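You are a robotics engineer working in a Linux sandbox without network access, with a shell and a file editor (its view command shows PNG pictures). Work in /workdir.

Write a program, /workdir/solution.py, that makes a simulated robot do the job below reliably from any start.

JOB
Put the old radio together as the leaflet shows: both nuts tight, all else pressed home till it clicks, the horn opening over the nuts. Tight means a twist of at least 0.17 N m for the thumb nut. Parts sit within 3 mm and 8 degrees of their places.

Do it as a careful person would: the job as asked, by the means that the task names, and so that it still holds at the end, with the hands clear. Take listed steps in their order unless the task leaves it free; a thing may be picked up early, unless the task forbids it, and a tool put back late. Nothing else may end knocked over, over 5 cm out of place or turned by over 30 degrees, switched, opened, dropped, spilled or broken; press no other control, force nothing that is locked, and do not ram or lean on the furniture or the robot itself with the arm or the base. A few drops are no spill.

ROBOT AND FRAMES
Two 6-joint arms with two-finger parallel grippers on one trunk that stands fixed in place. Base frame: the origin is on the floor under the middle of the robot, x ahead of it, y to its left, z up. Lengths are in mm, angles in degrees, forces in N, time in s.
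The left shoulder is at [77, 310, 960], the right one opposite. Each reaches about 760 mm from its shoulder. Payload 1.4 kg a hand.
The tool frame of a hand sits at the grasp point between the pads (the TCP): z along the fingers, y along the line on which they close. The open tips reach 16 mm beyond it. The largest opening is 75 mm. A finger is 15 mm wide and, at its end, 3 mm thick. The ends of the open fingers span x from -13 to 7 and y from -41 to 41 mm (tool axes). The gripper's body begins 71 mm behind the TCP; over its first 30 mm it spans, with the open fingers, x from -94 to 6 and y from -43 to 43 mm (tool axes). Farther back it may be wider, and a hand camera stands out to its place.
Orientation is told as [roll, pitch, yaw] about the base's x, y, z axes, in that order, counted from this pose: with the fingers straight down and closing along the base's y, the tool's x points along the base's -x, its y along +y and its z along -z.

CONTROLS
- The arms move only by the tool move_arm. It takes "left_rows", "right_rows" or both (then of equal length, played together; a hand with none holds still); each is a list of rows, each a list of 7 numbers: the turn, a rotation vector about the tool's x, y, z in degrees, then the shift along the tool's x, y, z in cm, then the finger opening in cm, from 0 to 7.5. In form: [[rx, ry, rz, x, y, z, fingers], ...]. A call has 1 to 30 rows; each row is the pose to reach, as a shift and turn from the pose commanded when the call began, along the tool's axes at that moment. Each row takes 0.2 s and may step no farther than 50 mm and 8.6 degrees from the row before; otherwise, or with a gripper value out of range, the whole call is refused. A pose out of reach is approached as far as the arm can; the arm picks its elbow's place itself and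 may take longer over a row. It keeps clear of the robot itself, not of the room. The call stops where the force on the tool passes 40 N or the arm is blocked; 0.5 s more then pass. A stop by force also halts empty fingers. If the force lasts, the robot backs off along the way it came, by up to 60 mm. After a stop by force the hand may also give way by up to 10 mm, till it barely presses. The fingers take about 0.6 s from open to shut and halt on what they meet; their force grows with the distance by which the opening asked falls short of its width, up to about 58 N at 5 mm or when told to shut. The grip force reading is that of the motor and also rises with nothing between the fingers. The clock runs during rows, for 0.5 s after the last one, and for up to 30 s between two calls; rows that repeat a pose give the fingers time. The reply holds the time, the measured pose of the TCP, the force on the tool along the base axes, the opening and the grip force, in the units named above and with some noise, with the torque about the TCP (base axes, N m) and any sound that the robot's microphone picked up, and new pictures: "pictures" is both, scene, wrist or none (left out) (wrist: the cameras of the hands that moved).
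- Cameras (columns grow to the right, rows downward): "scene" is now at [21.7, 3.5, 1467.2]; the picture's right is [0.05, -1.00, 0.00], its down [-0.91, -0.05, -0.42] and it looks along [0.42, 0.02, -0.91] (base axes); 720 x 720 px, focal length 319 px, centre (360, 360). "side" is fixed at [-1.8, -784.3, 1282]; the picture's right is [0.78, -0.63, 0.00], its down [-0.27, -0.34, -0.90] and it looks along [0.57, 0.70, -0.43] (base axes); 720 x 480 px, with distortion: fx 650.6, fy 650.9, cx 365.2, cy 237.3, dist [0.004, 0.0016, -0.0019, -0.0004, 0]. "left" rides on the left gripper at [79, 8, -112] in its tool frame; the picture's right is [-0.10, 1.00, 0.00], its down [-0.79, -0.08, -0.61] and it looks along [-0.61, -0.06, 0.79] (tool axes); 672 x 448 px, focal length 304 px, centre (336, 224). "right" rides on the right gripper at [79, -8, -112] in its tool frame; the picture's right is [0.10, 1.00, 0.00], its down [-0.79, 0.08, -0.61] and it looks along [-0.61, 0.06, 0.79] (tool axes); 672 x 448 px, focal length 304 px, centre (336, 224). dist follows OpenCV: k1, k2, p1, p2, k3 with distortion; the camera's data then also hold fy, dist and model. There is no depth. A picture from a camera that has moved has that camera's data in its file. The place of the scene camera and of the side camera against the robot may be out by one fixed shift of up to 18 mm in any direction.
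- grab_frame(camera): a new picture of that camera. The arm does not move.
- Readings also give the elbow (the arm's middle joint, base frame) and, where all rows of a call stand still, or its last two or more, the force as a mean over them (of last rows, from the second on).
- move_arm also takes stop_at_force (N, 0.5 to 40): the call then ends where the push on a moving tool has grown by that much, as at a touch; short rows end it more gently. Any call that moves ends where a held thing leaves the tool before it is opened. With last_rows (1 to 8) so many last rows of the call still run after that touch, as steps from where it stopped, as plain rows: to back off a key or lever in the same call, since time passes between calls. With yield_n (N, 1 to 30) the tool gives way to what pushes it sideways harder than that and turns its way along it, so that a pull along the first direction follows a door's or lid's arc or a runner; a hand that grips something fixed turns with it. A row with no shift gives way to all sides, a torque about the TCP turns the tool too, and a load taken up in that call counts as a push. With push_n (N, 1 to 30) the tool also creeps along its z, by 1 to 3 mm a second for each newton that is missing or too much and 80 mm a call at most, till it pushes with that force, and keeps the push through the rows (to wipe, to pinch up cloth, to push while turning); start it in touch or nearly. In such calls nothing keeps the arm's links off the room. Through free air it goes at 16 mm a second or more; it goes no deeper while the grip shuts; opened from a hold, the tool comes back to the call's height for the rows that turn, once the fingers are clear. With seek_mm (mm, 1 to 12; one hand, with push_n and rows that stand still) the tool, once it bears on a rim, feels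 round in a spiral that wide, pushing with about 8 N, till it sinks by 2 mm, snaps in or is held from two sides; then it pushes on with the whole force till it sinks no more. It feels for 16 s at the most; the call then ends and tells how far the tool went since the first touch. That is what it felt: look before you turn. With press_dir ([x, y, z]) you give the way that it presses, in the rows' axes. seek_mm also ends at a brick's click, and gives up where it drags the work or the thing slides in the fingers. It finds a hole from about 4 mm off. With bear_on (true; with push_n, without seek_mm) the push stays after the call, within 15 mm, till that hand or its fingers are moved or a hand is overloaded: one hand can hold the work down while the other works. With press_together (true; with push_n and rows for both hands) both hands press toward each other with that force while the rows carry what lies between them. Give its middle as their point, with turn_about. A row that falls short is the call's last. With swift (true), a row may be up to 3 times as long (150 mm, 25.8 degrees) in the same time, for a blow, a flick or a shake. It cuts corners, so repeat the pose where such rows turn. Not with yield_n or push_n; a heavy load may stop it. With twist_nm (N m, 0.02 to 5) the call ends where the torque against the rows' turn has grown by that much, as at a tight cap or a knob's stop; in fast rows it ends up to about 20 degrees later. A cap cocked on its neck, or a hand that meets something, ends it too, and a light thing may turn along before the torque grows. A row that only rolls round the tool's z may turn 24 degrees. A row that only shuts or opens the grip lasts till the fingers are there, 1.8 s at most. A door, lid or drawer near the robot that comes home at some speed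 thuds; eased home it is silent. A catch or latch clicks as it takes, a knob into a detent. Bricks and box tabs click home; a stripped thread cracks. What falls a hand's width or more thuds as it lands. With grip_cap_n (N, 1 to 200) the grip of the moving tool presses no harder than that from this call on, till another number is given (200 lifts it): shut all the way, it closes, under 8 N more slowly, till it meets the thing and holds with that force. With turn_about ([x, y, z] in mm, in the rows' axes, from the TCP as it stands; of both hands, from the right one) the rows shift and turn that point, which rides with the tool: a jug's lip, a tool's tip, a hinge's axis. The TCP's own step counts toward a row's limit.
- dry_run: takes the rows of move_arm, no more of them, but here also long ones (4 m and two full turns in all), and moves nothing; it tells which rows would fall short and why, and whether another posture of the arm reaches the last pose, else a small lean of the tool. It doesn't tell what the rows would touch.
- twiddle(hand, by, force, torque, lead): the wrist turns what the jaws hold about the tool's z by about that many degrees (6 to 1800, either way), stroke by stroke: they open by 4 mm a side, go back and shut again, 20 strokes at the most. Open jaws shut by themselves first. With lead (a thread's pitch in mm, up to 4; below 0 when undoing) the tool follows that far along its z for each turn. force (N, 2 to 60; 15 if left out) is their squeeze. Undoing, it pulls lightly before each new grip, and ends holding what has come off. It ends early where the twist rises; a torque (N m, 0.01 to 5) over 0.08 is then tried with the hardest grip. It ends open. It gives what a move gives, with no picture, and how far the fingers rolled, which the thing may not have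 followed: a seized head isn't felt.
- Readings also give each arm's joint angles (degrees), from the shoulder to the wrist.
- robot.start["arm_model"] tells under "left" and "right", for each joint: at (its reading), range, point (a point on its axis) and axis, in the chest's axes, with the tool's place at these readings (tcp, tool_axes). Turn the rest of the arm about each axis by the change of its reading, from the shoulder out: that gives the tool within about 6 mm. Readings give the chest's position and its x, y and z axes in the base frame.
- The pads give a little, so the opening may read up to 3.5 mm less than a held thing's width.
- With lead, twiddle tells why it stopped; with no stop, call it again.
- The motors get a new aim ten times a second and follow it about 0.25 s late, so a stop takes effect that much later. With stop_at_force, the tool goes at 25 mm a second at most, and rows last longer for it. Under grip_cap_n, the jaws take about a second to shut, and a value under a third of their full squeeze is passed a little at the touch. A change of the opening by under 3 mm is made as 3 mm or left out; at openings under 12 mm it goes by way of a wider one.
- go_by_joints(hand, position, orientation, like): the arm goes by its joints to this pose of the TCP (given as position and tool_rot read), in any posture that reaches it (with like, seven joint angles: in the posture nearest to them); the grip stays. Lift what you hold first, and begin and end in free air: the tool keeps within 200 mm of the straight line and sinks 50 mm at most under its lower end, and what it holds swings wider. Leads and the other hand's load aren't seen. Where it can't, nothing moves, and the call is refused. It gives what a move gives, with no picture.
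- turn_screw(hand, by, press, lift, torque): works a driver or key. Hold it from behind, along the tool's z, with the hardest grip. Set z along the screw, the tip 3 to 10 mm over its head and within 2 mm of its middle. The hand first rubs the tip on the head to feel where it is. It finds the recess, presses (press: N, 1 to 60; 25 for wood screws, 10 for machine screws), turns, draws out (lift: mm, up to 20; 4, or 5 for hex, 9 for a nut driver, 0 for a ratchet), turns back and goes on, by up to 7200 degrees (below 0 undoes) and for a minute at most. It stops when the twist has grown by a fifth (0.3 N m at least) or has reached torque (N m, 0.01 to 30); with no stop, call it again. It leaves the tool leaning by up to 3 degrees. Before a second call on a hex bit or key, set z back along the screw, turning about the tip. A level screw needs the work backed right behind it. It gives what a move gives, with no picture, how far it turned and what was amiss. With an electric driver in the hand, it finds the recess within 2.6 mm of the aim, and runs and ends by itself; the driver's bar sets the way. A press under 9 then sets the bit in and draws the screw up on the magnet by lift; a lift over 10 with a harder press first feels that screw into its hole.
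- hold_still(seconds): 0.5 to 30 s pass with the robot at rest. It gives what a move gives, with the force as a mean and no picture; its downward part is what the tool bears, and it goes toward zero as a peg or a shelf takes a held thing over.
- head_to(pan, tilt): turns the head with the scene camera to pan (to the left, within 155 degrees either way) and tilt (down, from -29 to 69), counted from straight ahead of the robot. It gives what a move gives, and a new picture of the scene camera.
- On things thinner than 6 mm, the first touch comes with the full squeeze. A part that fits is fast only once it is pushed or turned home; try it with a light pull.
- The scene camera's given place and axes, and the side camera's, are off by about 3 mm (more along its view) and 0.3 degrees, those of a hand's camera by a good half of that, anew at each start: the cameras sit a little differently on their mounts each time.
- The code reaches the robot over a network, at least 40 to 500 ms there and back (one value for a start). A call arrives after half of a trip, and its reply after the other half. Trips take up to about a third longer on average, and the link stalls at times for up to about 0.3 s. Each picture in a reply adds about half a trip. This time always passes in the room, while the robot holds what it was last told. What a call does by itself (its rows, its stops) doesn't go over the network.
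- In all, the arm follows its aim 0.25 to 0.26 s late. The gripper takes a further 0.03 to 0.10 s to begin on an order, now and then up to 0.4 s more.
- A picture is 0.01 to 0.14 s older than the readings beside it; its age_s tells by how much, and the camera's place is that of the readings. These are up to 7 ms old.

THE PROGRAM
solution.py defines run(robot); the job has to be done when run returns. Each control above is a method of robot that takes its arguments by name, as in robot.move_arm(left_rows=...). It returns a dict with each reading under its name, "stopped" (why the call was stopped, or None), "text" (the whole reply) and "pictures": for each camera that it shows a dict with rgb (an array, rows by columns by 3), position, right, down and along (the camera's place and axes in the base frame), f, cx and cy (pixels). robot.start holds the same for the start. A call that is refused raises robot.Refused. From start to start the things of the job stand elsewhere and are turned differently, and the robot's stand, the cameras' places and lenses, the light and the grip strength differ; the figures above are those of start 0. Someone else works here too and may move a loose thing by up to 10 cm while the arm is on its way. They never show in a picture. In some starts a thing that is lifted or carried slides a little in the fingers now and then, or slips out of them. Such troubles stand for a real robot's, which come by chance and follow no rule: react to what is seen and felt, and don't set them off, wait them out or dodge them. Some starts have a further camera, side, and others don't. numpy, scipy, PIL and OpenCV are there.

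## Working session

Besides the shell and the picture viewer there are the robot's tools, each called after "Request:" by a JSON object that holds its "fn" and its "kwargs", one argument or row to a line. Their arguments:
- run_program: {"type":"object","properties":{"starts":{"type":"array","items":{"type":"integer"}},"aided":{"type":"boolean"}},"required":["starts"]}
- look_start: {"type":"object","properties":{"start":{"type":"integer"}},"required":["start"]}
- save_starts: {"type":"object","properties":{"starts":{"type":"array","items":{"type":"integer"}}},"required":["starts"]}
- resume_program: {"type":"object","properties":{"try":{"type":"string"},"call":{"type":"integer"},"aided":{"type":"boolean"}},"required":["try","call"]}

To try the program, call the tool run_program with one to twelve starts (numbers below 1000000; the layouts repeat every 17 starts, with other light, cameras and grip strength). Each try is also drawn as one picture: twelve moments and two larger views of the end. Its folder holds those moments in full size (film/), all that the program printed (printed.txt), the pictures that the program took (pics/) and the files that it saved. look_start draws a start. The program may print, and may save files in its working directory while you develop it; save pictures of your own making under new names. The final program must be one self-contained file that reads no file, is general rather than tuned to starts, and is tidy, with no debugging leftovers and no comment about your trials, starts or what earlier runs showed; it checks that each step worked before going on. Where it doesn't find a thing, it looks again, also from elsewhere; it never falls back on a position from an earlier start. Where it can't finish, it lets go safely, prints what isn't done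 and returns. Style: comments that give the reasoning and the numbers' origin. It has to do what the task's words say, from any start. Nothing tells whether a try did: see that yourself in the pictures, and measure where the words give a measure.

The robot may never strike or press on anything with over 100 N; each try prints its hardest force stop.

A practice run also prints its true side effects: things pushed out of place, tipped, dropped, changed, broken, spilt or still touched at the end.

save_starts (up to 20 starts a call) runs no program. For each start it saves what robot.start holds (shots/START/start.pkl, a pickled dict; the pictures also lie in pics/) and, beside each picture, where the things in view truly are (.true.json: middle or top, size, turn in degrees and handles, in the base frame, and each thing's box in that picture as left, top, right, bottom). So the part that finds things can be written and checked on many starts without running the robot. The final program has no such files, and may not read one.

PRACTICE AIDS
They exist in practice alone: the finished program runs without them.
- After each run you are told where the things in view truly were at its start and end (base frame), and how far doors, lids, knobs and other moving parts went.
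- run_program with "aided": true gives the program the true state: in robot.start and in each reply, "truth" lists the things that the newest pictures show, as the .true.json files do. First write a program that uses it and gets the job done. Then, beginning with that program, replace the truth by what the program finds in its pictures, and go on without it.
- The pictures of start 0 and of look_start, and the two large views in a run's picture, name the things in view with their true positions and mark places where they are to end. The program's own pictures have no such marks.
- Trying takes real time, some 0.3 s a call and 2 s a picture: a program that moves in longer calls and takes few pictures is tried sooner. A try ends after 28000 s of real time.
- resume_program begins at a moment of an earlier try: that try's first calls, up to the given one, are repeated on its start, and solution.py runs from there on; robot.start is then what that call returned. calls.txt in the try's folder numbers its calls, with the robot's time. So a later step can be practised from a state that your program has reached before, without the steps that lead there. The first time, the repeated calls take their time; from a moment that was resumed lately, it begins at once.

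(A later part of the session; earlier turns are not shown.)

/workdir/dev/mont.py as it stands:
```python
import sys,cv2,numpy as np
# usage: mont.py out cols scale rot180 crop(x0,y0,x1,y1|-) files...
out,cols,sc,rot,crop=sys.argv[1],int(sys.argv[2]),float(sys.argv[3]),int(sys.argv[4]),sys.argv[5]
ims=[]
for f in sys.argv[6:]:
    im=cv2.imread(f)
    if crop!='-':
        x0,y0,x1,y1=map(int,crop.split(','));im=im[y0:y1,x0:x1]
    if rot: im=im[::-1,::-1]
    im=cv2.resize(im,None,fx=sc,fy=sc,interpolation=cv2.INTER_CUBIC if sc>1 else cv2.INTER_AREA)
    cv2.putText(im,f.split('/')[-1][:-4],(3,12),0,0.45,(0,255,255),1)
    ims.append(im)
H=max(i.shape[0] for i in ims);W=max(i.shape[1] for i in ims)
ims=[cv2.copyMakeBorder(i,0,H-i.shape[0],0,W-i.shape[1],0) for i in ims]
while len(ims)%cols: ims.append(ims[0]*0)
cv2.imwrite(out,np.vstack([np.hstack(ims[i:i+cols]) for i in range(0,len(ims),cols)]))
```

```bash
cd /workdir; cat src/e_bench.py
```

```text
# ---------------------------------------------------------------------------------------------
# What is known of the table and all on it, and how the cameras keep that up to date.
# ---------------------------------------------------------------------------------------------

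class Thing:
    """T: its pose while it lies loose and is not lost. place: its pose in the cabinet.

    known:    where it was last laid down or seen from close by.
    mistakes: points at which the head camera took something else for it.
    lost:     where it fell from the fingers, till it has been set right again.
    turned:   for a nut, by how many degrees it has gone down its thread.
    """

    def __init__(self, kind):
        self.kind = kind
        self.T = self.place = self.known = self.lost = None
        self.mistakes, self.turned = [], 0

    @property
    def middle(self):
        return carry(self.T, self.kind.shape.middle)


def clash(shape, T, other, at):
    """Whether two things would share so much room that one of them must be a mistake."""
    return max(shape.sunk(other, inv(T) @ at), other.sunk(shape, inv(at) @ T)) > 0.2


def ranked(fits):
    return sorted(fits, key=lambda fit: -fit[0])


def best_of(fits):
    return ranked(fits)[0]


def sight_lines(marks, eyes):
    shares = np.linspace(0.04, 0.85, 24)[:, None]
    return (1 - shares) * marks[..., None, :] + shares * eyes[:, None, None]


def levelled(T):
    return swing(T[:3, 2], Z, T[:3, 3]) @ T


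class Bench:
    def __init__(self):
        self.things = [Thing(kind) for kind in PARTS + [HOLDER]]
        self.cabinet = self.table = self.wall = self.rim = None
        # The head camera's error, its picture from before anything fell, and what is new since.
        self.head_error, self.before, self.news = pose(), None, []

    def pose_of(self, thing):
        return thing.T if thing.place is None else self.cabinet @ thing.place

    def standing(self, skip=None, sure=False):
        """The shape and pose of all that is about, or only of what was seen from close by."""
        return [(CABINET, self.cabinet)] + [
            (thing.kind.shape, self.pose_of(thing)) for thing in self.things
            if thing is not skip and self.pose_of(thing) is not None
            and (not sure or thing.place is not None or thing.T is thing.known)]

    def neighbours(self, thing, within):
        """The loose things that lie within about so many mm of this one, the nearest first."""
        def apart(other):
            points = carry(inv(thing.T) @ other.T, other.kind.shape.sparse)
            return thing.kind.shape.quick_distance(points).min()

        others = [other for other in self.things if other is not thing and other.T is not None]
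        return sorted([other for other in others if apart(other) < within], key=apart)

    def clearance(self, centres, radii, skip=None, table_grace=0):
        """The least room, up to 30 mm, that each set of balls has."""
        points = centres.reshape(-1, 3)
        radii = np.broadcast_to(radii, centres.shape[:-1]).ravel()
        x, z = points[:, 0], points[:, 2] - self.table
        # The leaflet leans back by 16 degrees; the robot's own stand ends at about x = 130.
        near = np.minimum.reduce([z + table_grace, 0.96 * (self.wall + 0.28 * z - x),
                                  np.maximum(x - 140, points[:, 2] - 1050)]) - radii
        low = np.flatnonzero(z - radii < 280)
        points, radii = points[low], radii[low]
        # A thing may well still be where it was, though the head camera no longer makes it out.
        doubts = [(thing.kind.shape, thing.known) for thing in self.things
                  if thing is not skip and thing.known is not None and thing.known is not thing.T]
        for shape, T in self.standing(skip) + doubts:
            ends = carry(T, grid(*zip(shape.low, shape.high)))
            close = np.arange(len(low))
            for k in (1, 0, 2):
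                off = np.abs(points[close, k] - ends[:, k].mean()) - np.ptp(ends[:, k]) / 2
                close = close[off < radii[close] + 30]
            if len(close):
                room = shape.quick_distance(carry(inv(T), points[close])) - radii[close]
                near[low[close]] = np.minimum(near[low[close]], room)
        return np.minimum(near.reshape(centres.shape[:-1]).min(-1), 30)

    def hidden(self, marks, eyes, skip=None):
        """For each eye and each of its marks, whether something stands in the line of sight."""
        return self.clearance(sight_lines(marks, eyes), 0, skip, table_grace=99) < 1

    def inland(self, points):
        """How far the points lie inside the table's rim."""
        return -(points[..., :2] @ self.rim[:, :2].T + self.rim[:, 2]).max(-1)

    def bare_table(self, eye):
        """Points of the table that nothing should hide from `eye`."""
        points = grid(range(200, int(self.wall), 12), range(-700, 700, 12), [self.table])
        points = points[self.inland(points) > 15]
        rising = (eye - points) / np.maximum(eye[2] - points[:, 2:], 1)
        rays = points[:, None] + np.array([5, 30, 60])[:, None] * rising[:, None]
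        return points[self.clearance(rays, 0, table_grace=99) > 10]

    def grounds(self, view):
        """Which pixels look onto the table, and which onto the panel."""
        pixels = np.stack(np.meshgrid(*map(np.arange, view.free.shape[::-1])), -1)
        below = view.on_level(pixels, self.table)
        on_panel = carry(inv(self.cabinet), view.on_level(pixels, self.cabinet[2, 3]))
        on_panel = (np.abs(on_panel[..., :2]) < (84, 174)).all(-1) & (view.eye[2] > self.cabinet[2, 3])
        return (self.inland(below) > 0) & (below[..., 0] < self.wall - 5) & ~on_panel, on_panel

    @staticmethod
    def mute_greys(view, on_table, on_panel):
        """Floor, leaflet and panel are grey like some of the parts: there only hues count."""
        view.evidence = view.evidence.copy()
        grey = on_panel & (view.tone[..., 2] < -0.3) | ~on_table & ~on_panel
        for colour in (BLACK, CHROME, CREAM, BROWN, PINE):
            view.evidence[colour][grey] = np.minimum(view.evidence[colour][grey], 0)

    # ----- The head camera sees the whole table, to some 3 mm.

    def first_sight(self, picture):
        """Finds the cabinet, and from it the table. Tells whether that worked."""
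        view = View(picture)
        ahead = np.array([520, 0, 800])
        view.read_colours(grid(range(330, 650, 15), range(-450, 450, 15), [740]))
        T, slide = view.match(CABINET, shift(ahead) @ turn(Z, np.arange(0, 360, 6)), 260, 8)[:2]
        T = view.slid(CABINET, T, slide, "level")
        T, slide = view.match(CABINET, T @ turn(Z, grid((0, 180), range(-4, 5, 2)).sum(1)), 15, 2.5)[:2]
        T = view.slid(CABINET, T, slide, "level")
        T, found, _ = view.fit(CABINET, T, T, (0.3, 0.3, 2, 10, 10, 20), [2] * 4 + [1] * 5)
        TRACE("first sight", found)
        if found < 0.5:
            return False
        # The cabinet stands level, which takes the tilt out of the camera's given pose.
        self.cabinet, self.head_error = levelled(T), levelled(T) @ inv(T)
        self.table = self.cabinet[2, 3] - PANEL_HEIGHT
        # The leaflets stand 30 to 50 mm behind the cabinet; from there on all is out of bounds.
        self.wall = self.cabinet[0, 3] + CABINET.high[0] + 30
        view.T = self.head_error @ view.T
        points = grid(range(100, 1000, 5), range(-1000, 1000, 5), [self.table])
        wood = view.at(view.evidence[WOOD], view.project(points)[0]).reshape(180, -1) > -0.5
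        patches = ndimage.label(ndimage.binary_opening(wood, iterations=2))[0].ravel()
        # A row of parts may cut the wood in two, so all patches near the cabinet belong to it.
        near = patches[CABINET.distance(carry(inv(self.cabinet), points)) < 120]
        self.rim = ConvexHull(points[np.isin(patches, near[near > 0]), :2]).equations
        return True

    def survey(self, picture):
        """Finds the cabinet and all loose things anew."""
        view = View(picture)
        view.T = self.head_error @ view.T
        view.read_colours(self.bare_table(view.eye))
        T, slide = view.match(CABINET, self.cabinet @ turn(Z, np.arange(-24, 25, 3)), 130, 4)[:2]
        T = view.slid(CABINET, T, slide, "level")
        T, found, _ = view.fit(CABINET, T, T, (0.01, 0.01, 2, 5, 5, 0.01), [2, 2, 1.5, 1, 1])
        # The arms are calibrated on the cabinet's first pose, so only a real move counts.
        moved = carry(T, CABINET.sparse) - carry(self.cabinet, CABINET.sparse)
        if found > 0.45 and np.abs(moved).max() > 3:
            self.cabinet = T
        self.find_things(view, [thing for thing in self.things if thing.place is None])
        if all(thing.lost is None for thing in self.things):
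            self.before = view.rgb
        self.news = self.changes(view)

    def changes(self, view):
        """Points where something has turned up that no known thing accounts for.

        A fallen part may show none of its colours, as when its brass mirrors the dark panel.
        """
        on_table, on_panel = self.grounds(view)
        change = np.abs(view.rgb - self.before).max(2) > 8 + 0.08 * self.before.max(2)
        change &= on_panel | on_table & (view.evidence[WOOD] < -0.5)
        for shape, T in self.standing()[1:]:
            change &= ~view.covered(shape, carry(T, shape.points), 5)
        blobs, count = ndimage.label(ndimage.binary_dilation(change, iterations=4))
        points = []
        for pixels in (np.argwhere(change & (blobs == k + 1)) for k in range(count)):
            if len(pixels) >= 12:
                level = self.table + PANEL_HEIGHT * np.median(on_panel[tuple(pixels.T)]).round()
                points.append(view.on_level(pixels.mean(0)[::-1], level + 8) - 8 * Z)
        return points

    def find_things(self, view, things):
        """Looks for these things all over the table and the panel."""
        view.hide(CABINET, carry(self.cabinet, CABINET.points[CABINET.colours != PANEL]), 2)
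        for thing in self.things:
            if thing not in things and self.pose_of(thing) is not None:
                view.hide(thing.kind.shape, carry(self.pose_of(thing), thing.kind.shape.points), 3)
        on_table, on_panel = self.grounds(view)
        view.read_colours(self.bare_table(view.eye), view.wood, on_table)
        self.mute_greys(view, on_table, on_panel)
        levels = np.where(on_panel, self.cabinet[2, 3], np.where(on_table, self.table, np.nan))
        # Large things of a plain colour first: a nut would fit into the brass of any of them.
        order = [HORN, GREEN_COIL, BLUE_COIL, RED_VALVE, GOLD_VALVE, LINK, SILVER_VALVE, BROWN_KNOB,
                 CREAM_KNOB, NUT, HOLDER]
        # What still lies where it did comes before all that, so that no twin is taken for it.
        sought = [thing for thing in things if not self.stayed(view, thing)]
        for thing in things:
            if thing in sought:
                thing.T = None
            else:
                view.hide(thing.kind.shape, carry(thing.T, thing.kind.shape.points), 0)
        for thing in sorted(sought, key=lambda thing: order.index(thing.kind)):
            thing.T = self.search(view, thing, levels)
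            if thing.T is not None:
                view.hide(thing.kind.shape, carry(thing.T, thing.kind.shape.points), 0)

    @staticmethod
    def stayed(view, thing):
        if thing.T is None:
            return False
        _, slide, _, share = view.match(thing.kind.shape, [thing.T], 6)
        if share > 0.55 and np.abs(slide).max() > 2:
            thing.T = view.slid(thing.kind.shape, thing.T, slide, "level")
        return share > 0.55

    def search(self, view, thing, levels):
        """The pose of the best match for a thing, or None."""
        kind, shape = thing.kind, thing.kind.shape
        signs = np.maximum(view.evidence[kind.colour], 0) * view.free * np.isfinite(levels)
        signs = cv2.GaussianBlur(signs, (0, 0), 3)
        peaks = np.argwhere((signs == ndimage.maximum_filter(signs, 17)) & (signs > 0.1))
        peaks = peaks[np.argsort(-signs[tuple(peaks.T)])]
        mark = shape.points[shape.colours == kind.colour].mean(0)
        matches = []
        peaks = [peak for peak in peaks if np.isfinite(levels[tuple(peak)])]
        for v, u in peaks[:16 // len(kind.rests)]:
            for k, rest in enumerate(kind.rests):
                poses = kind.lying(levels[v, u] * Z, 15, [rest])
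                poses = shift([view.on_level((u, v), p[2]) - p for p in carry(poses, mark)]) @ poses
                for some in np.array_split(poses, len(poses) // 7 + 1):
                    T, slide, score, _ = view.match(shape, some, 25 + shape.radius / 4)
                    odds = 1 if k < kind.usual else 0.6
                    matches.append((score * odds, view.slid(shape, T, slide, "level"), odds))
        best, tried = (0, None), []
        for _, T, odds in ranked(matches):
            ends = carry(T, [shape.middle, shape.middle + 20 * Z])
            if (len(tried) == 7 or any(np.abs(ends - other).max() < 6 for other in tried)
                    or any(np.abs(ends[0] - point).max() < 20 for point in thing.mistakes)):
                continue
            tried.append(ends)
            T, slide, score, share = view.match(shape, self.turned(kind, T, range(-9, 10, 3)), 5)
            T = view.slid(shape, T, slide, "level")
            T, found, _ = view.fit(shape, T, shift(carry(T, shape.middle)), (0.01, 0.01, 2, 2, 2, 0.01),
                                   (1, 1, 0.8))
            score *= (0.2 + found) * odds
            if share > 0.4 and score > best[0]:
                if not any(clash(shape, T, *other) for other in self.standing()[1:]):
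                    best = (score, T)
        return best[1]

    @staticmethod
    def turned(kind, T, degrees):
        if kind.round and abs(T[2, 2]) > 0.99:
            return T[None]
        return turn(Z, np.array(degrees), carry(T, kind.shape.middle)) @ T

    # ----- The hand cameras see to some tenths of a mm.

    def look(self, arm):
        """A view of the hand's camera, without the fingers."""
        view = View(arm.picture(), arm.camera(arm.q))
        for hull in hand_hulls(arm.opening):
            view.hide_hull(carry(arm.tool(), hull), 2)
        view.read_colours(self.bare_table(view.eye), arm.wood, self.without(view, arm).free)
        arm.wood = view.wood
        TRACE("look", self, arm)
        return view

    def without(self, view, arm, shape=None, T=None):
        """The view less what the arm holds, and less all that may hide some of `shape` at T."""
        view = copy.copy(view)
        view.free = view.free.copy()
        if arm.held and arm.held.kind.shape is not shape:
            held = arm.held.kind.shape
            view.hide(held, carry(arm.part, held.points), 2)
        if shape:
            middle, points = carry(T, shape.middle), carry(T, shape.points)
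            # What is lower than this hides too little of it to matter.
            lowest, depth = min(middle[2] - 4, points[:, 2].min() + 12), view.project(middle)[1]
            if shape is CABINET:
                lowest, depth = T[2, 3] + 1, np.inf
            elif self.level(middle) > self.table:
                view.hide_sunk(shape, T, self.cabinet[2, 3] - 3, 0)
            for other, at in self.standing():
                if other is not shape or np.linalg.norm(at[:3, 3] - T[:3, 3]) > 1:
                    points = carry(at, other.points)
                    if other is CABINET:
                        # Its near wall lies behind what leans on it; only the far ones tell.
                        points = points[((points - view.eye) @ at[:3, :3] * other.normals).sum(1) > 0]
                    view.hide(other, points[points[:, 2] > lowest], 1.5, depth)
        return view

    def only_for(self, view, arm, thing, T):
        """The view with just those pixels and colours left that tell of a thing near T."""
        shape = thing.kind.shape
        view = self.without(view, arm, shape, T)
        self.mute_greys(view, *self.grounds(view))
        # Brass that faces the camera squarely glares white.
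        glare = view.tone[..., 2] > 0.25
        view.evidence[BRASS][glare] = np.maximum(view.evidence[BRASS][glare], 0)
        for other, at in self.standing(thing, sure=True):
            # A colour tells nothing where it would show without the thing, as at its own socket.
            for colour in np.intersect1d(other.colours, shape.colours):
                behind = view.covered(other, carry(at, other.points[other.colours == colour]), 2)
                view.evidence[colour][behind] = np.minimum(view.evidence[colour][behind], 0)
        return view

    def find_cabinet(self, view, arm, degrees):
        """The cabinet's pose as a hand sees it whose camera may point so many degrees wrong.

        Gives also the share of its edges found and the fit's weight, in the camera's axes.
        """
        view, T = self.without(view, arm, CABINET, self.cabinet), self.cabinet
        for spread, reach, grain in [(degrees, 20, 5), (degrees / 4, 8, 2.5)][int(degrees < 1):]:
            turns = turn(grid(*[(-spread, 0, spread)] * 3) @ view.T[:3, :3].T, 1, view.eye)
            T = view.slid(CABINET, *view.match(CABINET, turns @ T, reach + 3 * spread, grain)[:2], "swung")
        return view.fit(CABINET, T, view.T, [degrees] * 3 + [4 * degrees] * 3,
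                        (4, 4, 3, 3, 2, 2, 1.5, 1.5, 1, 1, 0.8, 0.8))

    def find_socket(self, view, arm, at):
        """The cabinet's pose as seen close by, true above all at its point `at`; or None."""
        clear = self.without(view, arm, CABINET, self.cabinet)

        def settled(T):
            T, found, _ = clear.fit(CABINET, T, T @ shift(at), (0.4, 0.4, 1, 3, 3, 2),
                                    (3, 3, 2, 2, 1.5, 1, 1, 0.8))
            return found, T

        # The arm is good to 5 mm, and a ring's inner edge is only that far from its outer one.
        fits = [settled(self.cabinet)]
        if fits[0][0] < 0.86:
            fits += [settled(T) for T in shift(grid(*[(-2.5, 2.5)] * 3)) @ self.cabinet]
        for reach in (8, 25):
            if best_of(fits)[0] < 0.6:
                turns = turn(Z, np.linspace(-reach, reach, 9) / 4, carry(self.cabinet, at))
                T, slide = clear.match(CABINET, turns @ self.cabinet, reach, 2)[:2]
                fits.append(settled(clear.slid(CABINET, T, slide, "level")))
        found, T = best_of(fits)
        TRACE("socket", clear, CABINET, T, found)
        return T if found > 0.5 else None

    def find_loose(self, view, arm, thing, thorough):
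        """Finds how a thing lies that is known to some 20 mm. Tells whether it was found.

        Unless `thorough`, the pose that it was thought to have is good enough if it fits well.
        """
        kind, shape, view = thing.kind, thing.kind.shape, self.only_for(view, arm, thing, thing.T)

        def settled(T, spread, odds=1.0):
            T, score = view.hunt(shape, T, shift(carry(T, shape.middle)), spread)
            T, found, _ = view.fit(shape, T, shift(carry(T, shape.middle)),
                                   np.minimum(spread, (1, 1, 1, 0.7, 0.7, 0.7)), (1, 1, 0.8))
            # What would be mostly hidden can be imagined anywhere.
            shown = view.at(view.free, view.project(carry(T, shape.sparse))[0]).mean()
            odds *= self.odds(thing, T) * np.interp(shown, (0.3, 0.6), (0, 1))
            TRACE("loose", view, shape, T, found, score, odds)
            return max(score, 0) * (0.3 + found) * odds, found, T

        def guesses(rests, step):
            """For each rest and each sixth of a turn the pose whose colours match best."""
            middle, matches = carry(best_of(fits)[2], shape.middle), []
            for rest in rests:
                poses = kind.lying([*middle[:2], self.level(middle)], step, [rest])
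                for some in np.array_split(poses, max(len(poses) * step // 60, 1)):
                    T, slide, score, _ = view.match(shape, some, 25)
                    T = view.slid(shape, T, slide, "level")
                    matches.append((score * self.odds(thing, T), T))
            return [T for _, T in ranked(matches)]

        # The head camera is good to 6 mm.
        fits = [settled(thing.T, (0.3, 0.3, 6, 6, 6, 0.3))]
        if thorough or fits[0][1] < 0.75:
            for k, rest in enumerate(kind.rests):
                usual = k < kind.usual or thing.lost is not None
                for T in guesses([rest], 10)[:6 if usual and thorough else 2]:
                    fits.append(settled(T, (0.3, 0.3, 5, 4, 4, 0.3), 0.9 if usual else 0.75))
        if best_of(fits)[1] < 0.85:
            # It may lie with an end on a neighbour.
            fits += [settled(T, (8, 8, 4, 4, 4, 5), 0.8) for _, _, T in ranked(fits)[:4 if thorough else 1]]
        if thorough and best_of(fits)[1] < kind.least + 0.15:
            for T in guesses(kind.leans, 20)[:12:2]:
                fits.append(settled(settled(T, (12, 12, 10, 5, 5, 6))[2], (4, 4, 4, 2, 2, 4), 0.7))
        score, found, T = best_of(fits)
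        if found < kind.least or score < 12:
            return False
        thing.T = thing.known = T
        return True

    def odds(self, thing, T):
        """How likely a pose is by the room that it would share with what is known to be there."""
        odds, seats = 1.0, [self.cabinet @ seat for kind, seat in zip(PARTS, SEATS) if kind is thing.kind]
        if T[2, 2] > 0.97 and any(np.linalg.norm((T - seat)[:3, 3]) < 10 for seat in seats):
            return odds
        for other, at in self.standing(thing, sure=True):
            depth = -other.quick_distance(carry(inv(at) @ T, thing.kind.shape.sparse)).min()
            odds *= np.interp(depth, (4, 8), (1, 0 if other is CABINET else 0.5))
        return odds

    def confirm(self, view, arm, thing):
        """Corrects the pose of a thing that has been seen from close by. Tells whether it fits."""
        shape, view = thing.kind.shape, self.only_for(view, arm, thing, thing.T)
        frame, fits = shift(thing.middle), []
        # Two views of a hand's camera agree within 2 mm, but a lean hardly shows from above.
        tries = [(0, None, (3, 3, 2, 2, 1.5)), (0.03, (0.3, 0.3, 1.5, 2, 2, 1.5), ()),
                 (0.12, (4, 4, 3, 3, 3, 3), ())]
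        if thing.kind is HORN:
            # Its bell may fill the picture, so that colours tell nothing and a mm is 3 pixels.
            tries += [(0.06, None, (8, 8, 6, 6, 4, 4, 3, 3, 2, 2, 1.5))]
        for doubt, spread, widths in tries:
            if fits and best_of(fits)[1] > 0.8:
                break
            T = view.hunt(shape, thing.T, frame, spread)[0] if spread else thing.T
            T, found, _ = view.fit(shape, T, frame, (0.5, 0.5, 1, 1.5, 1.5, 1.5), widths + (1, 1, 0.8))
            TRACE("loose", view, shape, T, found)
            fits.append((found - doubt, found, T))
        _, found, T = best_of(fits)
        if found > thing.kind.least:
            thing.T = thing.known = T
        return found > thing.kind.least

    def level(self, point):
        """The height of what lies under a point: the panel or the table."""
        over = (np.abs(carry(inv(self.cabinet), point)[:2]) < (80, 170)).all()
        return self.table + PANEL_HEIGHT * over

    def find_held(self, view, arm):
        """Corrects the held part's pose in the hand. Gives the share of its edges found."""
        shape, tool = arm.held.kind.shape, arm.tool()
        view = self.only_for(view, arm, arm.held, arm.part)
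        pinch = tool @ shift(5 * Z)

        def settled(T, spread):
            T, found, _ = view.fit(shape, T, pinch, spread, (2, 1.5, 1, 1, 0.8))
            score = view.weigh(shape, T, pose()[None])[0]
            TRACE("held", view, shape, T, found, score)
            return score, found, T

        firm = (1, 1.5, 1, 1, 0.5, 1)
        score, found, T = settled(tool @ arm.anchor, firm)
        if found < 0.8 and arm.opening > 45:
            # Only a coil's ring is that wide, and it can roll between the pads.
            for rolled in [settled(T @ turn(X, roll, 51 * Z), firm) for roll in (-4, 4, -8, 8)]:
                if rolled[0] > score and rolled[1] > found + 0.06:
                    score, found, T = rolled
                    arm.anchor = inv(tool) @ T
        if found < 0.8:
            # Between flat pads it can only slide along them or swivel about the closing line.
            slid = settled(view.hunt(shape, T, pinch, (2, 10, 2, 4, 0.7, 4))[0], [0.7] * 6)
            if slid[0] > score + 0.1 * abs(score) + 2 and slid[1] > found + 0.08:
                _, found, T = slid
                TRACE("slid", inv(tool @ arm.anchor) @ T)
                arm.anchor = inv(tool) @ T
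        arm.grip = inv(tool) @ T
        return found

    def find_horn(self, views, arm):
        """The held horn's pose from views that the other hand took of it and of its socket."""
        shape, T, pinch = HORN.shape, arm.part, arm.tool()
        for view in views:
            view.hide_sunk(shape, T, self.cabinet[2, 3] + 1, 1)
            self.mute_greys(view, *self.grounds(view))
        for spread in ((3, 4, 3, 2.5, 2.5, 2.5), [1] * 6):
            T = views[0].hunt(shape, T, pinch, spread, views[1:])[0]

        def settled(T, spread):
            shares, weight = [], 0
            for view in views * 2:
                T, found, weight = view.fit(shape, T, T, spread, (1.5, 1, 0.8), weight)
                shares.append(found)
            TRACE("horns", views, shape, T, shares[-2:])
            return shares[-2:], T

        # The whole shape gives its lean, but where the plug is the plug itself tells best.
        whole, T = settled(T, (2, 2, 2, 4, 4, 4))
        for view in views:
            view.free &= view.covered(shape, carry(T, shape.points[shape.points[:, 2] < 40]), 4)
        plug, better = settled(T, (0.01, 0.01, 0.01, 2, 2, 2))
        return better if min(plug) > 0.35 else T if np.mean(whole) > 0.5 else None
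```

```bash
cd /workdir; for c in 619 620 621 631 632 642 643; do grep -A9 "^=== $c " runs/025_start59/replies.txt | grep -E "===|left_(position|ft_force|wrist_torque|finger_gap|tool_rot|grasp)" | tr '\n' ' '; echo; done; sed -n 851,870p runs/025_start60/log.txt | grep -v loose | cut -c1-200;  sed -n 916,985p runs/025_start60/log.txt | grep -v loose| cut -c1-200; sed -n 773,830p runs/025_start48/log.txt | grep -v loose | cut -c1-200
```

```text
=== 619 move_arm {'left_rows': 9} left_position: [341.8, 294.0, 758.0] left_tool_rot: [1.5, 32.4, 106.4] left_ft_force: [-6.6, 9.1, 15.5] left_wrist_torque: [0.34, -0.32, 0.36] left_finger_gap: 64.8 left_grasp_force: 0.1 
=== 620 move_arm {'left_rows': 5} left_position: [341.6, 292.2, 757.0] left_tool_rot: [1.1, 32.4, 106.2] left_ft_force: [-13.2, 19.3, 28.0] left_wrist_torque: [0.63, -0.71, 0.78] left_finger_gap: 64.5 left_grasp_force: 0.0 
=== 621 move_arm {'left_rows': 2} left_position: [343.1, 290.1, 758.7] left_tool_rot: [0.9, 33.4, 106.3] left_ft_force: [0.5, 0.6, -0.8] left_wrist_torque: [-0.07, -0.03, 0.03] left_finger_gap: 57.0 left_grasp_force: 0.0 
=== 631 move_arm {'left_rows': 6} left_position: [342.8, 284.4, 756.3] left_tool_rot: [1.2, 33.0, 106.7] left_ft_force: [-8.7, 20.4, 27.2] left_wrist_torque: [0.43, 0.14, -0.03] left_finger_gap: 65.0 left_grasp_force: 0.1 
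=== 632 move_arm {'left_rows': 2} left_position: [343.5, 282.7, 758.5] left_tool_rot: [1.2, 34.0, 107.0] left_ft_force: [1.8, 1.1, -1.1] left_wrist_torque: [0.0, 0.03, 0.01] left_finger_gap: 61.2 left_grasp_force: 0.5 
=== 642 move_arm {'left_rows': 6} left_position: [346.2, 280.8, 756.9] left_tool_rot: [1.2, 33.1, 105.2] left_ft_force: [-11.4, 19.6, 25.3] left_wrist_torque: [0.6, -0.54, 0.66] left_finger_gap: 64.5 left_grasp_force: 0.1 
=== 643 move_arm {'left_rows': 2} left_position: [348.7, 274.9, 757.4] left_tool_rot: [0.8, 34.6, 105.0] left_ft_force: [-2.2, 4.2, 10.5] left_wrist_torque: [0.11, 0.06, -0.03] left_finger_gap: 48.5 left_grasp_force: 54.4 
1498.9 STEP 7 gold valve
1506.9 survey #331 cabinet [528.8 -12.3 811. ] [ 0.  -0.   1.3] []
1510.2    look 598
1511.5 PLAN gold valve L grip 12 at [-3.5  0.  51. ] z [0.87, -0.0, -0.5] cost 8.1 take 4.5 put 3.6 final
1514.5    look 600
1514.6   take gold valve [-0.7  0.6  3.4] [-0.2 -0.3  0.3]
1516.2   at grip gold valve [-4.8 -2.1  3.4] [ 0.  -1.3  0.3]
1516.2   SETBACK the fingers met something
1524.1 survey #343 cabinet [528.8 -12.3 811. ] [ 0.  -0.   1.3] []
1578.4 STEP 8 silver valve
1586.1 survey #361 cabinet [528.8 -12.3 811. ] [ 0.  -0.   1.3] []
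1589.6    look 635
1592.0 PLAN silver valve L grip 13 at [-3.1  0.  51.6] z [0.77, -0.0, -0.64] cost 10.6 take 8.4 put 2.2 final
1594.7    look 637
1595.0   take silver valve [ 1.4  1.7 -2. ] [ 0.4  0.2 -0.6]
1596.4   at grip silver valve [-2.5 -0.3  5.1] [ 0.  -0.9  0.5]
1597.4   at grip silver valve [-3.  -0.3  3.9] [ 0.2 -0.7  0.9]
1597.4   SETBACK the fingers met something
1604.1 survey #379 cabinet [528.8 -12.3 811. ] [ 0.  -0.   1.3] []
1607.8    look 644
1610.0 PLAN silver valve L grip 13 at [-3.1  0.  51.6] z [0.77, -0.0, -0.64] cost 12.6 take 7.5 put 2.2 final
1612.7    look 646
1613.3   take silver valve [-0.4  1.6 -0.2] [ 0.6 -0.1 -0.9]
1614.7   at grip silver valve [-2.9  1.4  5.4] [-0.3 -1.1  0.6]
1615.4   at grip silver valve [-3.3  1.2  4. ] [-0.6 -1.   0.6]
1615.4   SETBACK the fingers met something
1622.6 survey #397 cabinet [528.8 -12.3 811. ] [ 0.  -0.   1.3] []
1626.2    look 653
1628.9 PLAN silver valve L grip 26 at [ 3.9 -0.  49.7] z [-0.98, 0.0, -0.17] cost 14.9 take 2.9 put 1.3 spare
1633.7    look 655
1284.8 STEP 9 green coil
1294.0 survey #308 cabinet [534.2  55.6 811.8] [ 0.  -0.  -0.1] []
1298.0    look 553
1302.9 PLAN green coil L grip 174 at [-9.4  0.  58.7] z [0.87, -0.0, -0.5] cost 6.7 take 4.2 put 2.5 final
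1309.4    look 555
1310.1   take green coil [-0.9  0.1  0.4] [ 0.5 -0.1 -0.5]
1311.9   at grip green coil [-1.   1.6  3.1] [-0.4 -0.6 -0. ]
1313.5   at grip green coil [-3.2  2.1  1.2] [-0.4 -0.7  0. ]
1313.5   SETBACK the fingers met something
1322.3 survey #339 cabinet [534.2  55.6 811.8] [ 0.  -0.  -0.1] []
1327.9    look 562
```

```bash
cd /workdir; sed -n 430,770p runs/025_start60/log.txt | grep -E "PLAN|lined up|seen|line up|slid|SETBACK|held|snap" | cut -c1-170 | head -130
```

```text
 952.8 PLAN red valve L grip 9 at [-4.  0. 49.] z [1.0, -0.0, 0.0] cost 11.4 take 1.2 put 1.5 spare
 962.6    held #161 0.88 235.47 [477.  369.6 792.8] z [0.82, -0.56, 0.1]
 969.0    held #162 0.88 252.01 [551.5 403.8 794.1] z [-0.52, 0.85, 0.1]
 976.7 PLAN red valve L grip 13 at [-3.1  0.  51.6] z [0.77, -0.0, -0.64] cost 3.4 take 2.0 put 1.4 final
 985.3    held #178 0.65 291.77 [558.6 395.  785.3] z [-0.53, 0.85, 0.06]
 985.4    held #179 0.62 306.43 [560.3 392.9 785. ] z [-0.53, 0.84, -0.05]
 992.5    held #180 0.63 220.35 [566.  125.8 817.6] z [0.02, -0.04, 1.0]
 992.5    held #181 0.35 237.62 [583.   77.7 817.5] z [-0.22, 0.64, 0.74]
 993.0   line up left gap 31.5 [-5.   0.9  4.4] [-0.7  3.1  0. ] [ 2.5 -1.8 -0.7] [ 0.3 -0.6  0.1]
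 998.1    held #183 0.58 208.75 [566.1 120.8 813.6] z [-0.0, 0.0, 1.0]
 998.2    held #184 0.40 247.17 [583.5  70.4 814. ] z [-0.22, 0.65, 0.73]
 998.8   line up left gap 31.5 [-0.5 -0.7 -0.5] [-0.2  0.2  0. ] [ 2.8 -1.6  0.1] [ 0.4 -0.4  0. ]
 998.8   lined up: tilt 52 eye [-31.7 142.2  73.8] gap 31.5
1007.6   seen [ 3.  -2.8  0.4]
1012.9    held #187 0.56 205.62 [568.  120.7 815.6] z [-0.01, 0.0, 1.0]
1012.9    held #188 0.38 237.50 [584.9  72.1 818.7] z [-0.25, 0.69, 0.68]
1013.7   line up left gap 31.5 [0.2 1.1 1.6] [0.4 0.2 0. ] [ 2.7 -1.5 -0. ] [ 0.3 -0.5 -0.3]
1013.7   lined up: tilt 53 eye [-29.7 142.2  74.9] gap 31.5
1022.1   seen [ 3.8 -3.7  0.5]
1027.5    held #191 0.54 200.08 [564.8 120.9 812.5] z [-0.0, -0.0, 1.0]
1027.6    held #192 0.39 225.12 [579.5  76.  818.2] z [-0.23, 0.73, 0.64]
1028.1   line up left gap 31.5 [-0.9 -1.6 -2. ] [-0.3  0.4 -0. ] [ 2.6 -1.9  0.5] [ 0.4 -0.4 -0.1]
1028.1   lined up: tilt 53 eye [-32.3 142.6  70.2] gap 31.5
1036.8   seen [ 2.  -0.7  0.9]
1042.1    held #195 0.49 202.39 [566.6 120.4 814.6] z [-0.01, 0.02, 1.0]
1042.2    held #196 0.39 207.84 [577.9  80.2 824.4] z [-0.22, 0.79, 0.57]
1042.9   line up left gap 31.5 [-0.1 -0.1  0.5] [-0.2 -0.6  0. ] [ 2.9 -1.7  0.1] [ 0.4 -0.5 -0. ]
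1042.9   lined up: tilt 53 eye [-31.4 143.2  71.6] gap 31.5
1051.7   seen [ 6.6 -3.5  1.1]
1057.9    held #199 0.50 203.42 [566.9 121.6 813.7] z [-0.0, -0.01, 1.0]
1058.0    held #200 0.29 238.88 [582.8  79.4 815.3] z [-0.24, 0.6, 0.77]
1058.6   line up left gap 31.5 [-0.9  0.3 -0.5] [0.  0.9 0. ] [ 2.5 -1.6  0.3] [ 0.4 -0.4 -0. ]
1058.6   lined up: tilt 53 eye [-31.1 142.7  72.5] gap 31.5
1067.5   seen [ 1.4 -2.1  0.6]
1072.7    held #203 0.46 204.81 [566.6 121.2 815.4] z [-0.01, 0.01, 1.0]
1072.7    held #204 0.34 205.44 [575.2  81.4 825.2] z [-0.18, 0.79, 0.58]
1073.3   line up left gap 31.5 [-0.7 -0.1  1.2] [ 0.1 -0.2  0. ] [ 2.8 -1.6  0.1] [ 0.3 -0.5 -0.2]
1073.3   lined up: tilt 53 eye [-31.1 143.5  72.4] gap 31.5
1082.3   seen [ 4.1 -1.5  0.9]
1088.4    held #207 0.45 193.34 [567.3 119.2 813.4] z [-0.01, 0.01, 1.0]
1088.5    held #208 0.28 222.58 [577.6  73.8 819.2] z [-0.19, 0.74, 0.64]
1089.1   line up left gap 31.5 [ 1.3  0.3 -1.1] [ 0.1 -0.5 -0. ] [ 2.9 -1.9  0.5] [ 0.4 -0.4 -0.1]
1089.1   lined up: tilt 53 eye [-30.6 142.   70.3] gap 31.5
1099.5   seen [ 1.1 -2.9  0.4]
1106.2    held #211 0.43 202.35 [566.6 122.5 815.7] z [-0.0, -0.01, 1.0]
1106.3    held #212 0.27 217.13 [578.   78.9 822.1] z [-0.2, 0.75, 0.63]
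1107.1   line up left gap 31.5 [-1.9  0.3  1.5] [-0.   0.8  0. ] [ 2.7 -1.5  0.2] [ 0.4 -0.4 -0. ]
1107.1   lined up: tilt 53 eye [-31.4 143.9  74.2] gap 31.5
1117.6   seen [ 7.1 -5.3  1.2]
1124.3    held #215 0.46 193.79 [565.2 120.4 812.8] z [-0.01, 0.02, 1.0]
1124.4    held #216 0.40 227.08 [581.8  73.1 817.5] z [-0.25, 0.72, 0.65]
1125.0   line up left gap 31.5 [-0.3 -1.7 -1.3] [-0.2 -0.9 -0. ] [ 2.7 -1.6  0.1] [ 0.4 -0.4 -0. ]
1125.0   lined up: tilt 54 eye [-33.  143.5  69.2] gap 31.5
1135.0   seen [ 2.7 -2.5  0.7]
1141.4    held #219 0.43 201.62 [566.9 121.1 814.4] z [-0.01, -0.01, 1.0]
1141.4    held #220 0.36 233.00 [581.7  80.2 816.9] z [-0.25, 0.63, 0.73]
1142.1   line up left gap 31.5 [-0.7  0.2 -0.1] [ 0.2  0.8 -0. ] [ 2.9 -1.6  0.5] [ 0.4 -0.5  0.1]
1142.1   lined up: tilt 53 eye [-31.7 142.7  73.1] gap 31.5
1152.3   seen [ 7.7 -2.4  1.4]
1158.4    held #223 0.45 196.62 [567.1 120.5 814.7] z [-0.01, 0.02, 1.0]
1158.5    held #224 0.41 238.47 [584.   72.4 818.4] z [-0.25, 0.7, 0.67]
1159.2   line up left gap 31.5 [0.1 0.3 0.4] [-0.  -0.9  0. ] [ 2.7 -1.7  0.3] [ 0.4 -0.4  0.1]
1159.2   lined up: tilt 54 eye [-31.7 143.7  70.6] gap 31.5
1168.5   seen [ 1.3 -4.1  0.3]
1174.1    held #227 0.43 199.71 [567.  121.7 814.1] z [-0.0, -0.01, 1.0]
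1174.1    held #228 0.44 209.97 [577.2  81.  822.8] z [-0.2, 0.78, 0.59]
1174.8   line up left gap 31.5 [-0.8  0.1  0.2] [-0.   1.2  0. ] [ 2.5 -1.2 -0.1] [ 0.4 -0.4 -0.1]
1174.8   lined up: tilt 53 eye [-30.9 142.6  73.1] gap 31.5
1184.3   seen [1.  2.4 1. ]
1189.8    held #231 0.40 191.49 [566.  119.9 813.6] z [-0.01, 0.02, 1.0]
1189.9    held #232 0.35 219.98 [580.7  78.3 819.4] z [-0.26, 0.71, 0.66]
1190.5   line up left gap 31.5 [ 0.2 -1.2 -0.6] [-0.1 -1.1  0. ] [ 2.9 -1.5  0.2] [ 0.4 -0.4  0.1]
1190.5   lined up: tilt 54 eye [-33.1 143.6  69.4] gap 31.5
1200.5   seen [ 4.1 -6.4  0.3]
1206.5    held #235 0.42 199.51 [567.3 122.7 814.8] z [-0.0, -0.01, 1.0]
1206.5    held #236 0.38 238.05 [583.4  74.9 818.1] z [-0.23, 0.7, 0.68]
1206.6   line up left gap 31.5 [-2.1  0.9  0.4] [0.  0.9 0. ] [ 2.9 -1.5  0.4] [ 0.4 -0.5 -0.2]
1206.6   lined up: tilt 53 eye [-30.5 144.7  73.2] gap 31.5
1214.8   seen [ 5.7 -6.9  1.1]
1220.5    held #239 0.41 201.05 [566.8 120.5 813.9] z [-0.01, 0.01, 1.0]
1220.6    held #240 0.39 225.16 [580.   82.5 819.1] z [-0.22, 0.65, 0.73]
1221.3   line up left gap 31.5 [-0.2 -0.1 -0. ] [ 0.2 -0.2  0. ] [ 2.9 -1.6 -0.1] [ 0.3 -0.5 -0. ]
1221.3   lined up: tilt 54 eye [-31.6 143.1  70.6] gap 31.5
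1231.3   seen [ 2.4 -0.6  0.9]
1236.8    held #243 0.43 199.25 [567.2 120.4 814.2] z [-0.01, 0.01, 1.0]
1236.8    held #244 0.37 235.27 [583.5  72.7 817.8] z [-0.24, 0.7, 0.68]
1237.4   line up left gap 31.5 [ 0.2  0.3 -0.1] [-0.  -0.3 -0. ] [ 2.7 -1.6  0.3] [ 0.4 -0.4 -0.2]
1237.4   lined up: tilt 53 eye [-30.8 143.2  71.6] gap 31.5
1247.6   seen [ 5.1 -1.6  1. ]
1253.9    held #247 0.47 200.14 [565.6 121.2 813.8] z [-0.0, 0.01, 1.0]
1254.0    held #248 0.28 213.53 [578.7  80.4 822. ] z [-0.24, 0.76, 0.61]
1254.8   line up left gap 31.5 [-1.  -1.3 -0.1] [-0.4 -0.3  0. ] [ 2.8 -1.3 -0.1] [ 0.4 -0.4  0.1]
1254.8   lined up: tilt 53 eye [-33.  143.7  71.9] gap 31.5
1266.1   seen [ 2.2 -3.3  0.1]
1272.0    held #251 0.43 203.86 [567.8 119.8 813.7] z [-0.02, 0.02, 1.0]
1272.1    held #252 0.32 240.25 [583.8  74.4 816.3] z [-0.25, 0.66, 0.71]
1272.6   line up left gap 31.5 [ 0.9  0.9 -0.5] [ 0.4 -1.1  0. ] [ 2.8 -1.8  0.2] [ 0.4 -0.5 -0.2]
1272.6   lined up: tilt 53 eye [-30.7 143.6  72.2] gap 31.5
1283.8   seen [3.6 0.1 0.6]
1290.9    held #255 0.42 209.45 [566.9 120.1 814. ] z [-0.01, 0.01, 1.0]
1291.0    held #256 0.33 238.82 [582.   78.4 816.8] z [-0.24, 0.63, 0.74]
1291.1   line up left gap 31.5 [ 0.3 -0.1 -0.1] [-0.1 -0.3 -0. ] [ 2.8 -1.6  0.1] [ 0.4 -0.4 -0. ]
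1291.1   lined up: tilt 51 eye [-31.6 143.1  76.2] gap 31.5
1301.8   seen [ 3.4 -6.1 -0.6]
1307.9   SETBACK it did not find its hole
1312.2    held #259 0.47 217.11 [568.4 120.4 850.8] z [-0.02, 0.01, 1.0]
1312.4    held #260 0.33 230.57 [583.3  76.6 853.2] z [-0.24, 0.67, 0.71]
1319.9    held #261 0.46 210.98 [609.3 200.8 779.9] z [0.0, 0.01, 1.0]
1320.0    held #262 0.57 244.91 [604.4 206.8 777.2] z [0.18, -0.26, 0.95]
1320.0   slid [-7.7 -1.  -5.4] [-0.1 18.8  4.2]
1343.2 PLAN red valve L grip 15 at [-2.   0.  52.5] z [0.5, -0.0, -0.87] cost 2.6 take 0.5 put 0.8 final
1353.6    held #279 0.92 246.78 [604.7 208.6 778.3] z [-0.03, 0.01, 1.0]
1357.9    held #280 0.81 235.87 [565.9 123.7 825.6] z [0.02, 0.01, 1.0]
1358.1   line up left gap 31.5 [-2.6  0.2 12.3] [-0.9  0.5  0. ] [ 1.4 -1.3 -0.7] [-0.  -0.2 -0.1]
1364.7    held #282 0.83 227.39 [566.4 123.6 811.2] z [0.0, -0.0, 1.0]
1364.8   line up left gap 31.5 [-2.8  0.9 -2.9] [-0.1  0.4 -0. ] [ 1.9 -1.8  0.2] [ 0.  -0.3 -0.4]
1364.8   lined up: tilt 30 eye [-87.7  99.3 123. ] gap 31.5
1376.7   seen [ 1.1 -1.  -6.8]
1395.1     push (17,) -> [-4.   2.3 -6.4] turn [0.8 1.  0.4] F [-1.2, 0.4, 15.7] T [-0.11, -0.13, 0.01] lag [0.  1.2 1.  6.9 1.1 0.1] snap
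1400.2     push (0,) -> [ 0.8  0.5 -1.1] turn [0.2 0.1 0.4] F [-3.8, 2.1, -3.3] T [-0.06, -0.13, 0.01] lag [ 0.  -0.3  0.3 -0.1 -0.4  0.3] snap
```

```bash
cd /workdir; cat src/z_debug.py | sed -n 1,143p
```

```text
import os, pickle, time, traceback
np.set_printoptions(precision=1, suppress=True, linewidth=200)
_LOG = open("log.txt", "a")
_N = [0]


def say(*a):
    print("%6.1f" % (time.time() - _T0[0]), *a, file=_LOG, flush=True)


_T0 = [time.time()]


def _six(T):
    return "%s %s" % (T[:3, 3], turn_of(T))


def _overlay(view, items, name, text="", pad=25, size=(420, 320), flip=True):
    im = np.clip(view.rgb, 0, 255).astype(np.uint8)
    im[view.free == 0] = im[view.free == 0] * .75 + (0, 0, 40)
    uv = np.vstack([view.project(carry(T, s.edges(carry(inv(T), view.eye))[0]))[0] for s, T in items] + [np.zeros((0, 2))])
    wh = np.array(im.shape[1::-1])
    uv = uv[((uv >= 0) & (uv < wh)).all(1)]
    lo, hi = (np.zeros(2, int), wh) if len(uv) == 0 else (np.clip(uv.min(0) - pad, 0, wh - 20).astype(int), (uv.max(0) + pad).astype(int))
    im = im[lo[1]:hi[1], lo[0]:hi[0]]
    k = min(size[0] / im.shape[1], size[1] / im.shape[0])
    im = cv2.resize(im, None, fx=k, fy=k, interpolation=cv2.INTER_CUBIC)
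    for a in np.round((uv - lo + .5) * k - .5).astype(int):
        if 0 <= a[0] < im.shape[1] and 0 <= a[1] < im.shape[0]:
            im[a[1]:a[1] + 1 + (k > 2), a[0]:a[0] + 1 + (k > 2)] = (0, 255, 255)
    im = np.ascontiguousarray(im[::-1, ::-1] if flip else im)
    _N[0] += 1
    cv2.putText(im, "%d %s %s" % (_N[0], name, text), (3, 13), 0, .45, (255, 255, 0), 1, cv2.LINE_AA)
    os.makedirs("o", exist_ok=True)
    cv2.imwrite("o/%04d_%s.jpg" % (_N[0], name), im[:, :, ::-1], [1, 92])
    return "#%d" % _N[0]


def TRACE(what, *a):
    if what in ("socket", "loose", "held", "calibration", "seated", "horn"):
        text = " ".join("%.2f" % x for x in a[3:])
        say("  ", what, _overlay(a[0], [a[1:3]], what, text), text, a[2][:3, 3], "z", np.round(a[2][:3, 2], 2).tolist())
    elif what == "horns":
        for view, found in zip(a[0], a[3]):
            TRACE("horn", view, a[1], a[2], found)
    elif what == "survey":
        view = View(a[1])
        view.T = a[0].head_error @ view.T
        say(what, _overlay(view, a[0].standing(), what, size=(1100, 500), flip=False), "cabinet", _six(a[0].cabinet),
            [t.kind.name for t in a[0].things if t.T is None and t.place is None])
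    elif what == "look":
        os.makedirs("looks", exist_ok=True)
        spy = a[1].robot
        pickle.dump(dict(_state(a[0], [a[1]]), hand=a[1].name, reply={k: v for k, v in a[1].reply.items() if k != "pictures"}, truth=spy.last.get("truth"),
                         picture=dict(spy.last["pictures"][a[1].name], rgb=cv2.imencode(".jpg", spy.last["pictures"][a[1].name]["rgb"][:, :, ::-1], [1, 98, cv2.IMWRITE_JPEG_SAMPLING_FACTOR, cv2.IMWRITE_JPEG_SAMPLING_FACTOR_444])[1])),
                    open("looks/%04d.pkl" % spy.n, "wb"))
        say("   look", spy.n)
    elif what in ("dip", "light", "push"):
        arm, seat, r = a[0], a[1], a[0].reply
        if what == "push" and arm.held.kind is HORN and "truth" in arm.robot.start:
            truth = arm.robot.grab_frame(camera="left" if arm.name == "right" else "right").get("truth") or []
            a += ([(t["centre"], t["yaw"], t["tilt"]) for t in truth if "horn" in t["name"]], (arm.strained - seat @ inv(arm.grip))[:3, 3])
        say("   ", what, a[2:] if what == "push" else a[3], "->", (arm.part - seat)[:3, 3] - (0 if what == "push" else a[2] * Z), "turn", turn_of(arm.part @ inv(seat)), "F", r[arm.name + "_ft_force"], "T", r[arm.name + "_wrist_torque"], "lag", arm.command - arm.q, arm.heard)
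    elif what == "lined up":
        say("  lined up: tilt %.0f" % angle(a[1].tool()[:3, 2], -Z), "eye", (inv(a[0].bench.cabinet) @ a[1].camera(a[1].q))[:3, 3] - (inv(a[0].bench.cabinet) @ a[2])[:3, 3], "gap", a[1].opening)
        if not a[3]:
            keep_state(a[0], "lined%d" % a[0].bench.things.index(a[1].held))
    elif what == "fitted":
        w, arm, thing = a
        view = w.bench.look(arm)
        cab = w.bench.find_socket(view, arm, thing.place[:3, 3])
        if cab is not None:
            seat = cab @ thing.place
            T, found, _ = view.fit(thing.kind.shape, seat, seat, (2, 2, 2, 2, 2, 4), (3, 3, 2, 2, 1, 1, 1))
            TRACE("seated", view, thing.kind.shape, T, found)
            say("FITTED", thing.kind.name, "rel", _six(inv(seat) @ T), "truth", _truth_off(w, thing))
        keep_state(w, "done%d" % w.bench.things.index(thing))
    elif what == "nut":
        w, arm, thing, tight = a
        truth = []
        if tight or thing.turned > 1800:
            w.robot.grab_frame(camera=arm.name)
            truth = _truth_off(w, thing)
        say("  nut turned", thing.turned, "tight", tight, truth)
    elif what == "SETBACK" and not isinstance(a[0], Setback):
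        say("SETBACK CRASH", "".join(traceback.format_exception(a[0])))
    elif what == "errors":
        say("  ", what, a[0].name, a[0].errors, "rms %.2f" % np.sqrt(np.mean(a[1] ** 2)))
    elif what == "plan":
        G = a[0].kind.grips[a[2]]
        say("PLAN", a[0].kind.name, "LR"[a[1]], "grip", a[2], "at", G[:3, 3], "z", np.round(G[:3, 2], 2).tolist(), "cost %.1f take %.1f put %.1f" % a[3:6], "final" if a[6] else "spare")
    else:
        say(" ", what, *[_six(x) if isinstance(x, np.ndarray) and x.shape == (4, 4) else "%s gap %.1f" % (x.name, x.opening) if isinstance(x, Arm)
                         else x.kind.name if isinstance(x, Thing) else "%.2f" % x if isinstance(x, float) else x for x in a])


class Spy:
    """Logs every call and keeps the pictures' data."""

    def __init__(self, robot):
        self.robot, self.start, self.Refused, self.n, self.last = robot, robot.start, robot.Refused, 0, robot.start
        self.calls = open("replies.txt", "a")

    def __getattr__(self, name):
        def call(**kw):
            r = self.last = getattr(self.robot, name)(**kw)
            self.n += 1
            opts = {k: (len(v) if k.endswith("rows") and isinstance(v, list) else np.round(v, 2).tolist() if isinstance(v, list) else v) for k, v in kw.items()}
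            print("=== %d %s %s\n%s" % (self.n, name, opts, r["text"]), file=self.calls, flush=True)
            if r.get("stopped"):
                say("  call", self.n, "STOPPED", r["stopped"])
            return r
        return call


def _state(bench, arms):
    return dict(bench={k: v for k, v in vars(bench).items() if k not in ("things", "before")}, things=[(t.T, t.place) for t in bench.things], turned=[t.turned for t in bench.things],
                arms=[dict(errors=a.errors, gap=a.gap, aim=a.aim, command=a.command, wood=a.wood, grip=a.grip, anchor=a.anchor, taken=a.taken, held=bench.things.index(a.held) if a.held else None) for a in arms])


def _truth_off(w, thing):
    word = thing.kind.name.split()[-1]
    truth = w.robot.last.get("truth") or []
    return [(t["centre"], t["yaw"], t["tilt"]) for t in truth if word in t["name"] and np.linalg.norm((np.array(t["centre"]) - (w.bench.cabinet @ thing.place)[:3, 3])[:2]) < 30]


def keep_state(w, name):
    pickle.dump(dict(_state(w.bench, w.arms), before=w.bench.before.astype(np.uint8)), open("state_%s.pkl" % name, "wb"))
    say("STATE", name, "call", w.robot.n)


def load_state(w, path):
    state = pickle.load(open(path, "rb"))
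    vars(w.bench).update(state["bench"])
    w.bench.before = state.get("before")
    for t, (T, place) in zip(w.bench.things, state["things"]):
        t.T, t.place = T, place
    for t, turned in zip(w.bench.things, state.get("turned", [])):
        t.turned = turned
    for a, s in zip(w.arms, state["arms"]):
        vars(a).update(s, held=None if s["held"] is None else w.bench.things[s["held"]])
```

```bash
cd /workdir; python dev/mont.py v/a.png 3 1.2 1 - runs/025_start60/o/0178_held.jpg runs/025_start60/o/0179_held.jpg runs/025_start60/o/0180_held.jpg runs/025_start60/o/0183_held.jpg runs/025_start60/o/0243_held.jpg runs/025_start60/o/0262_held.jpg
```

```text
(no output)
```

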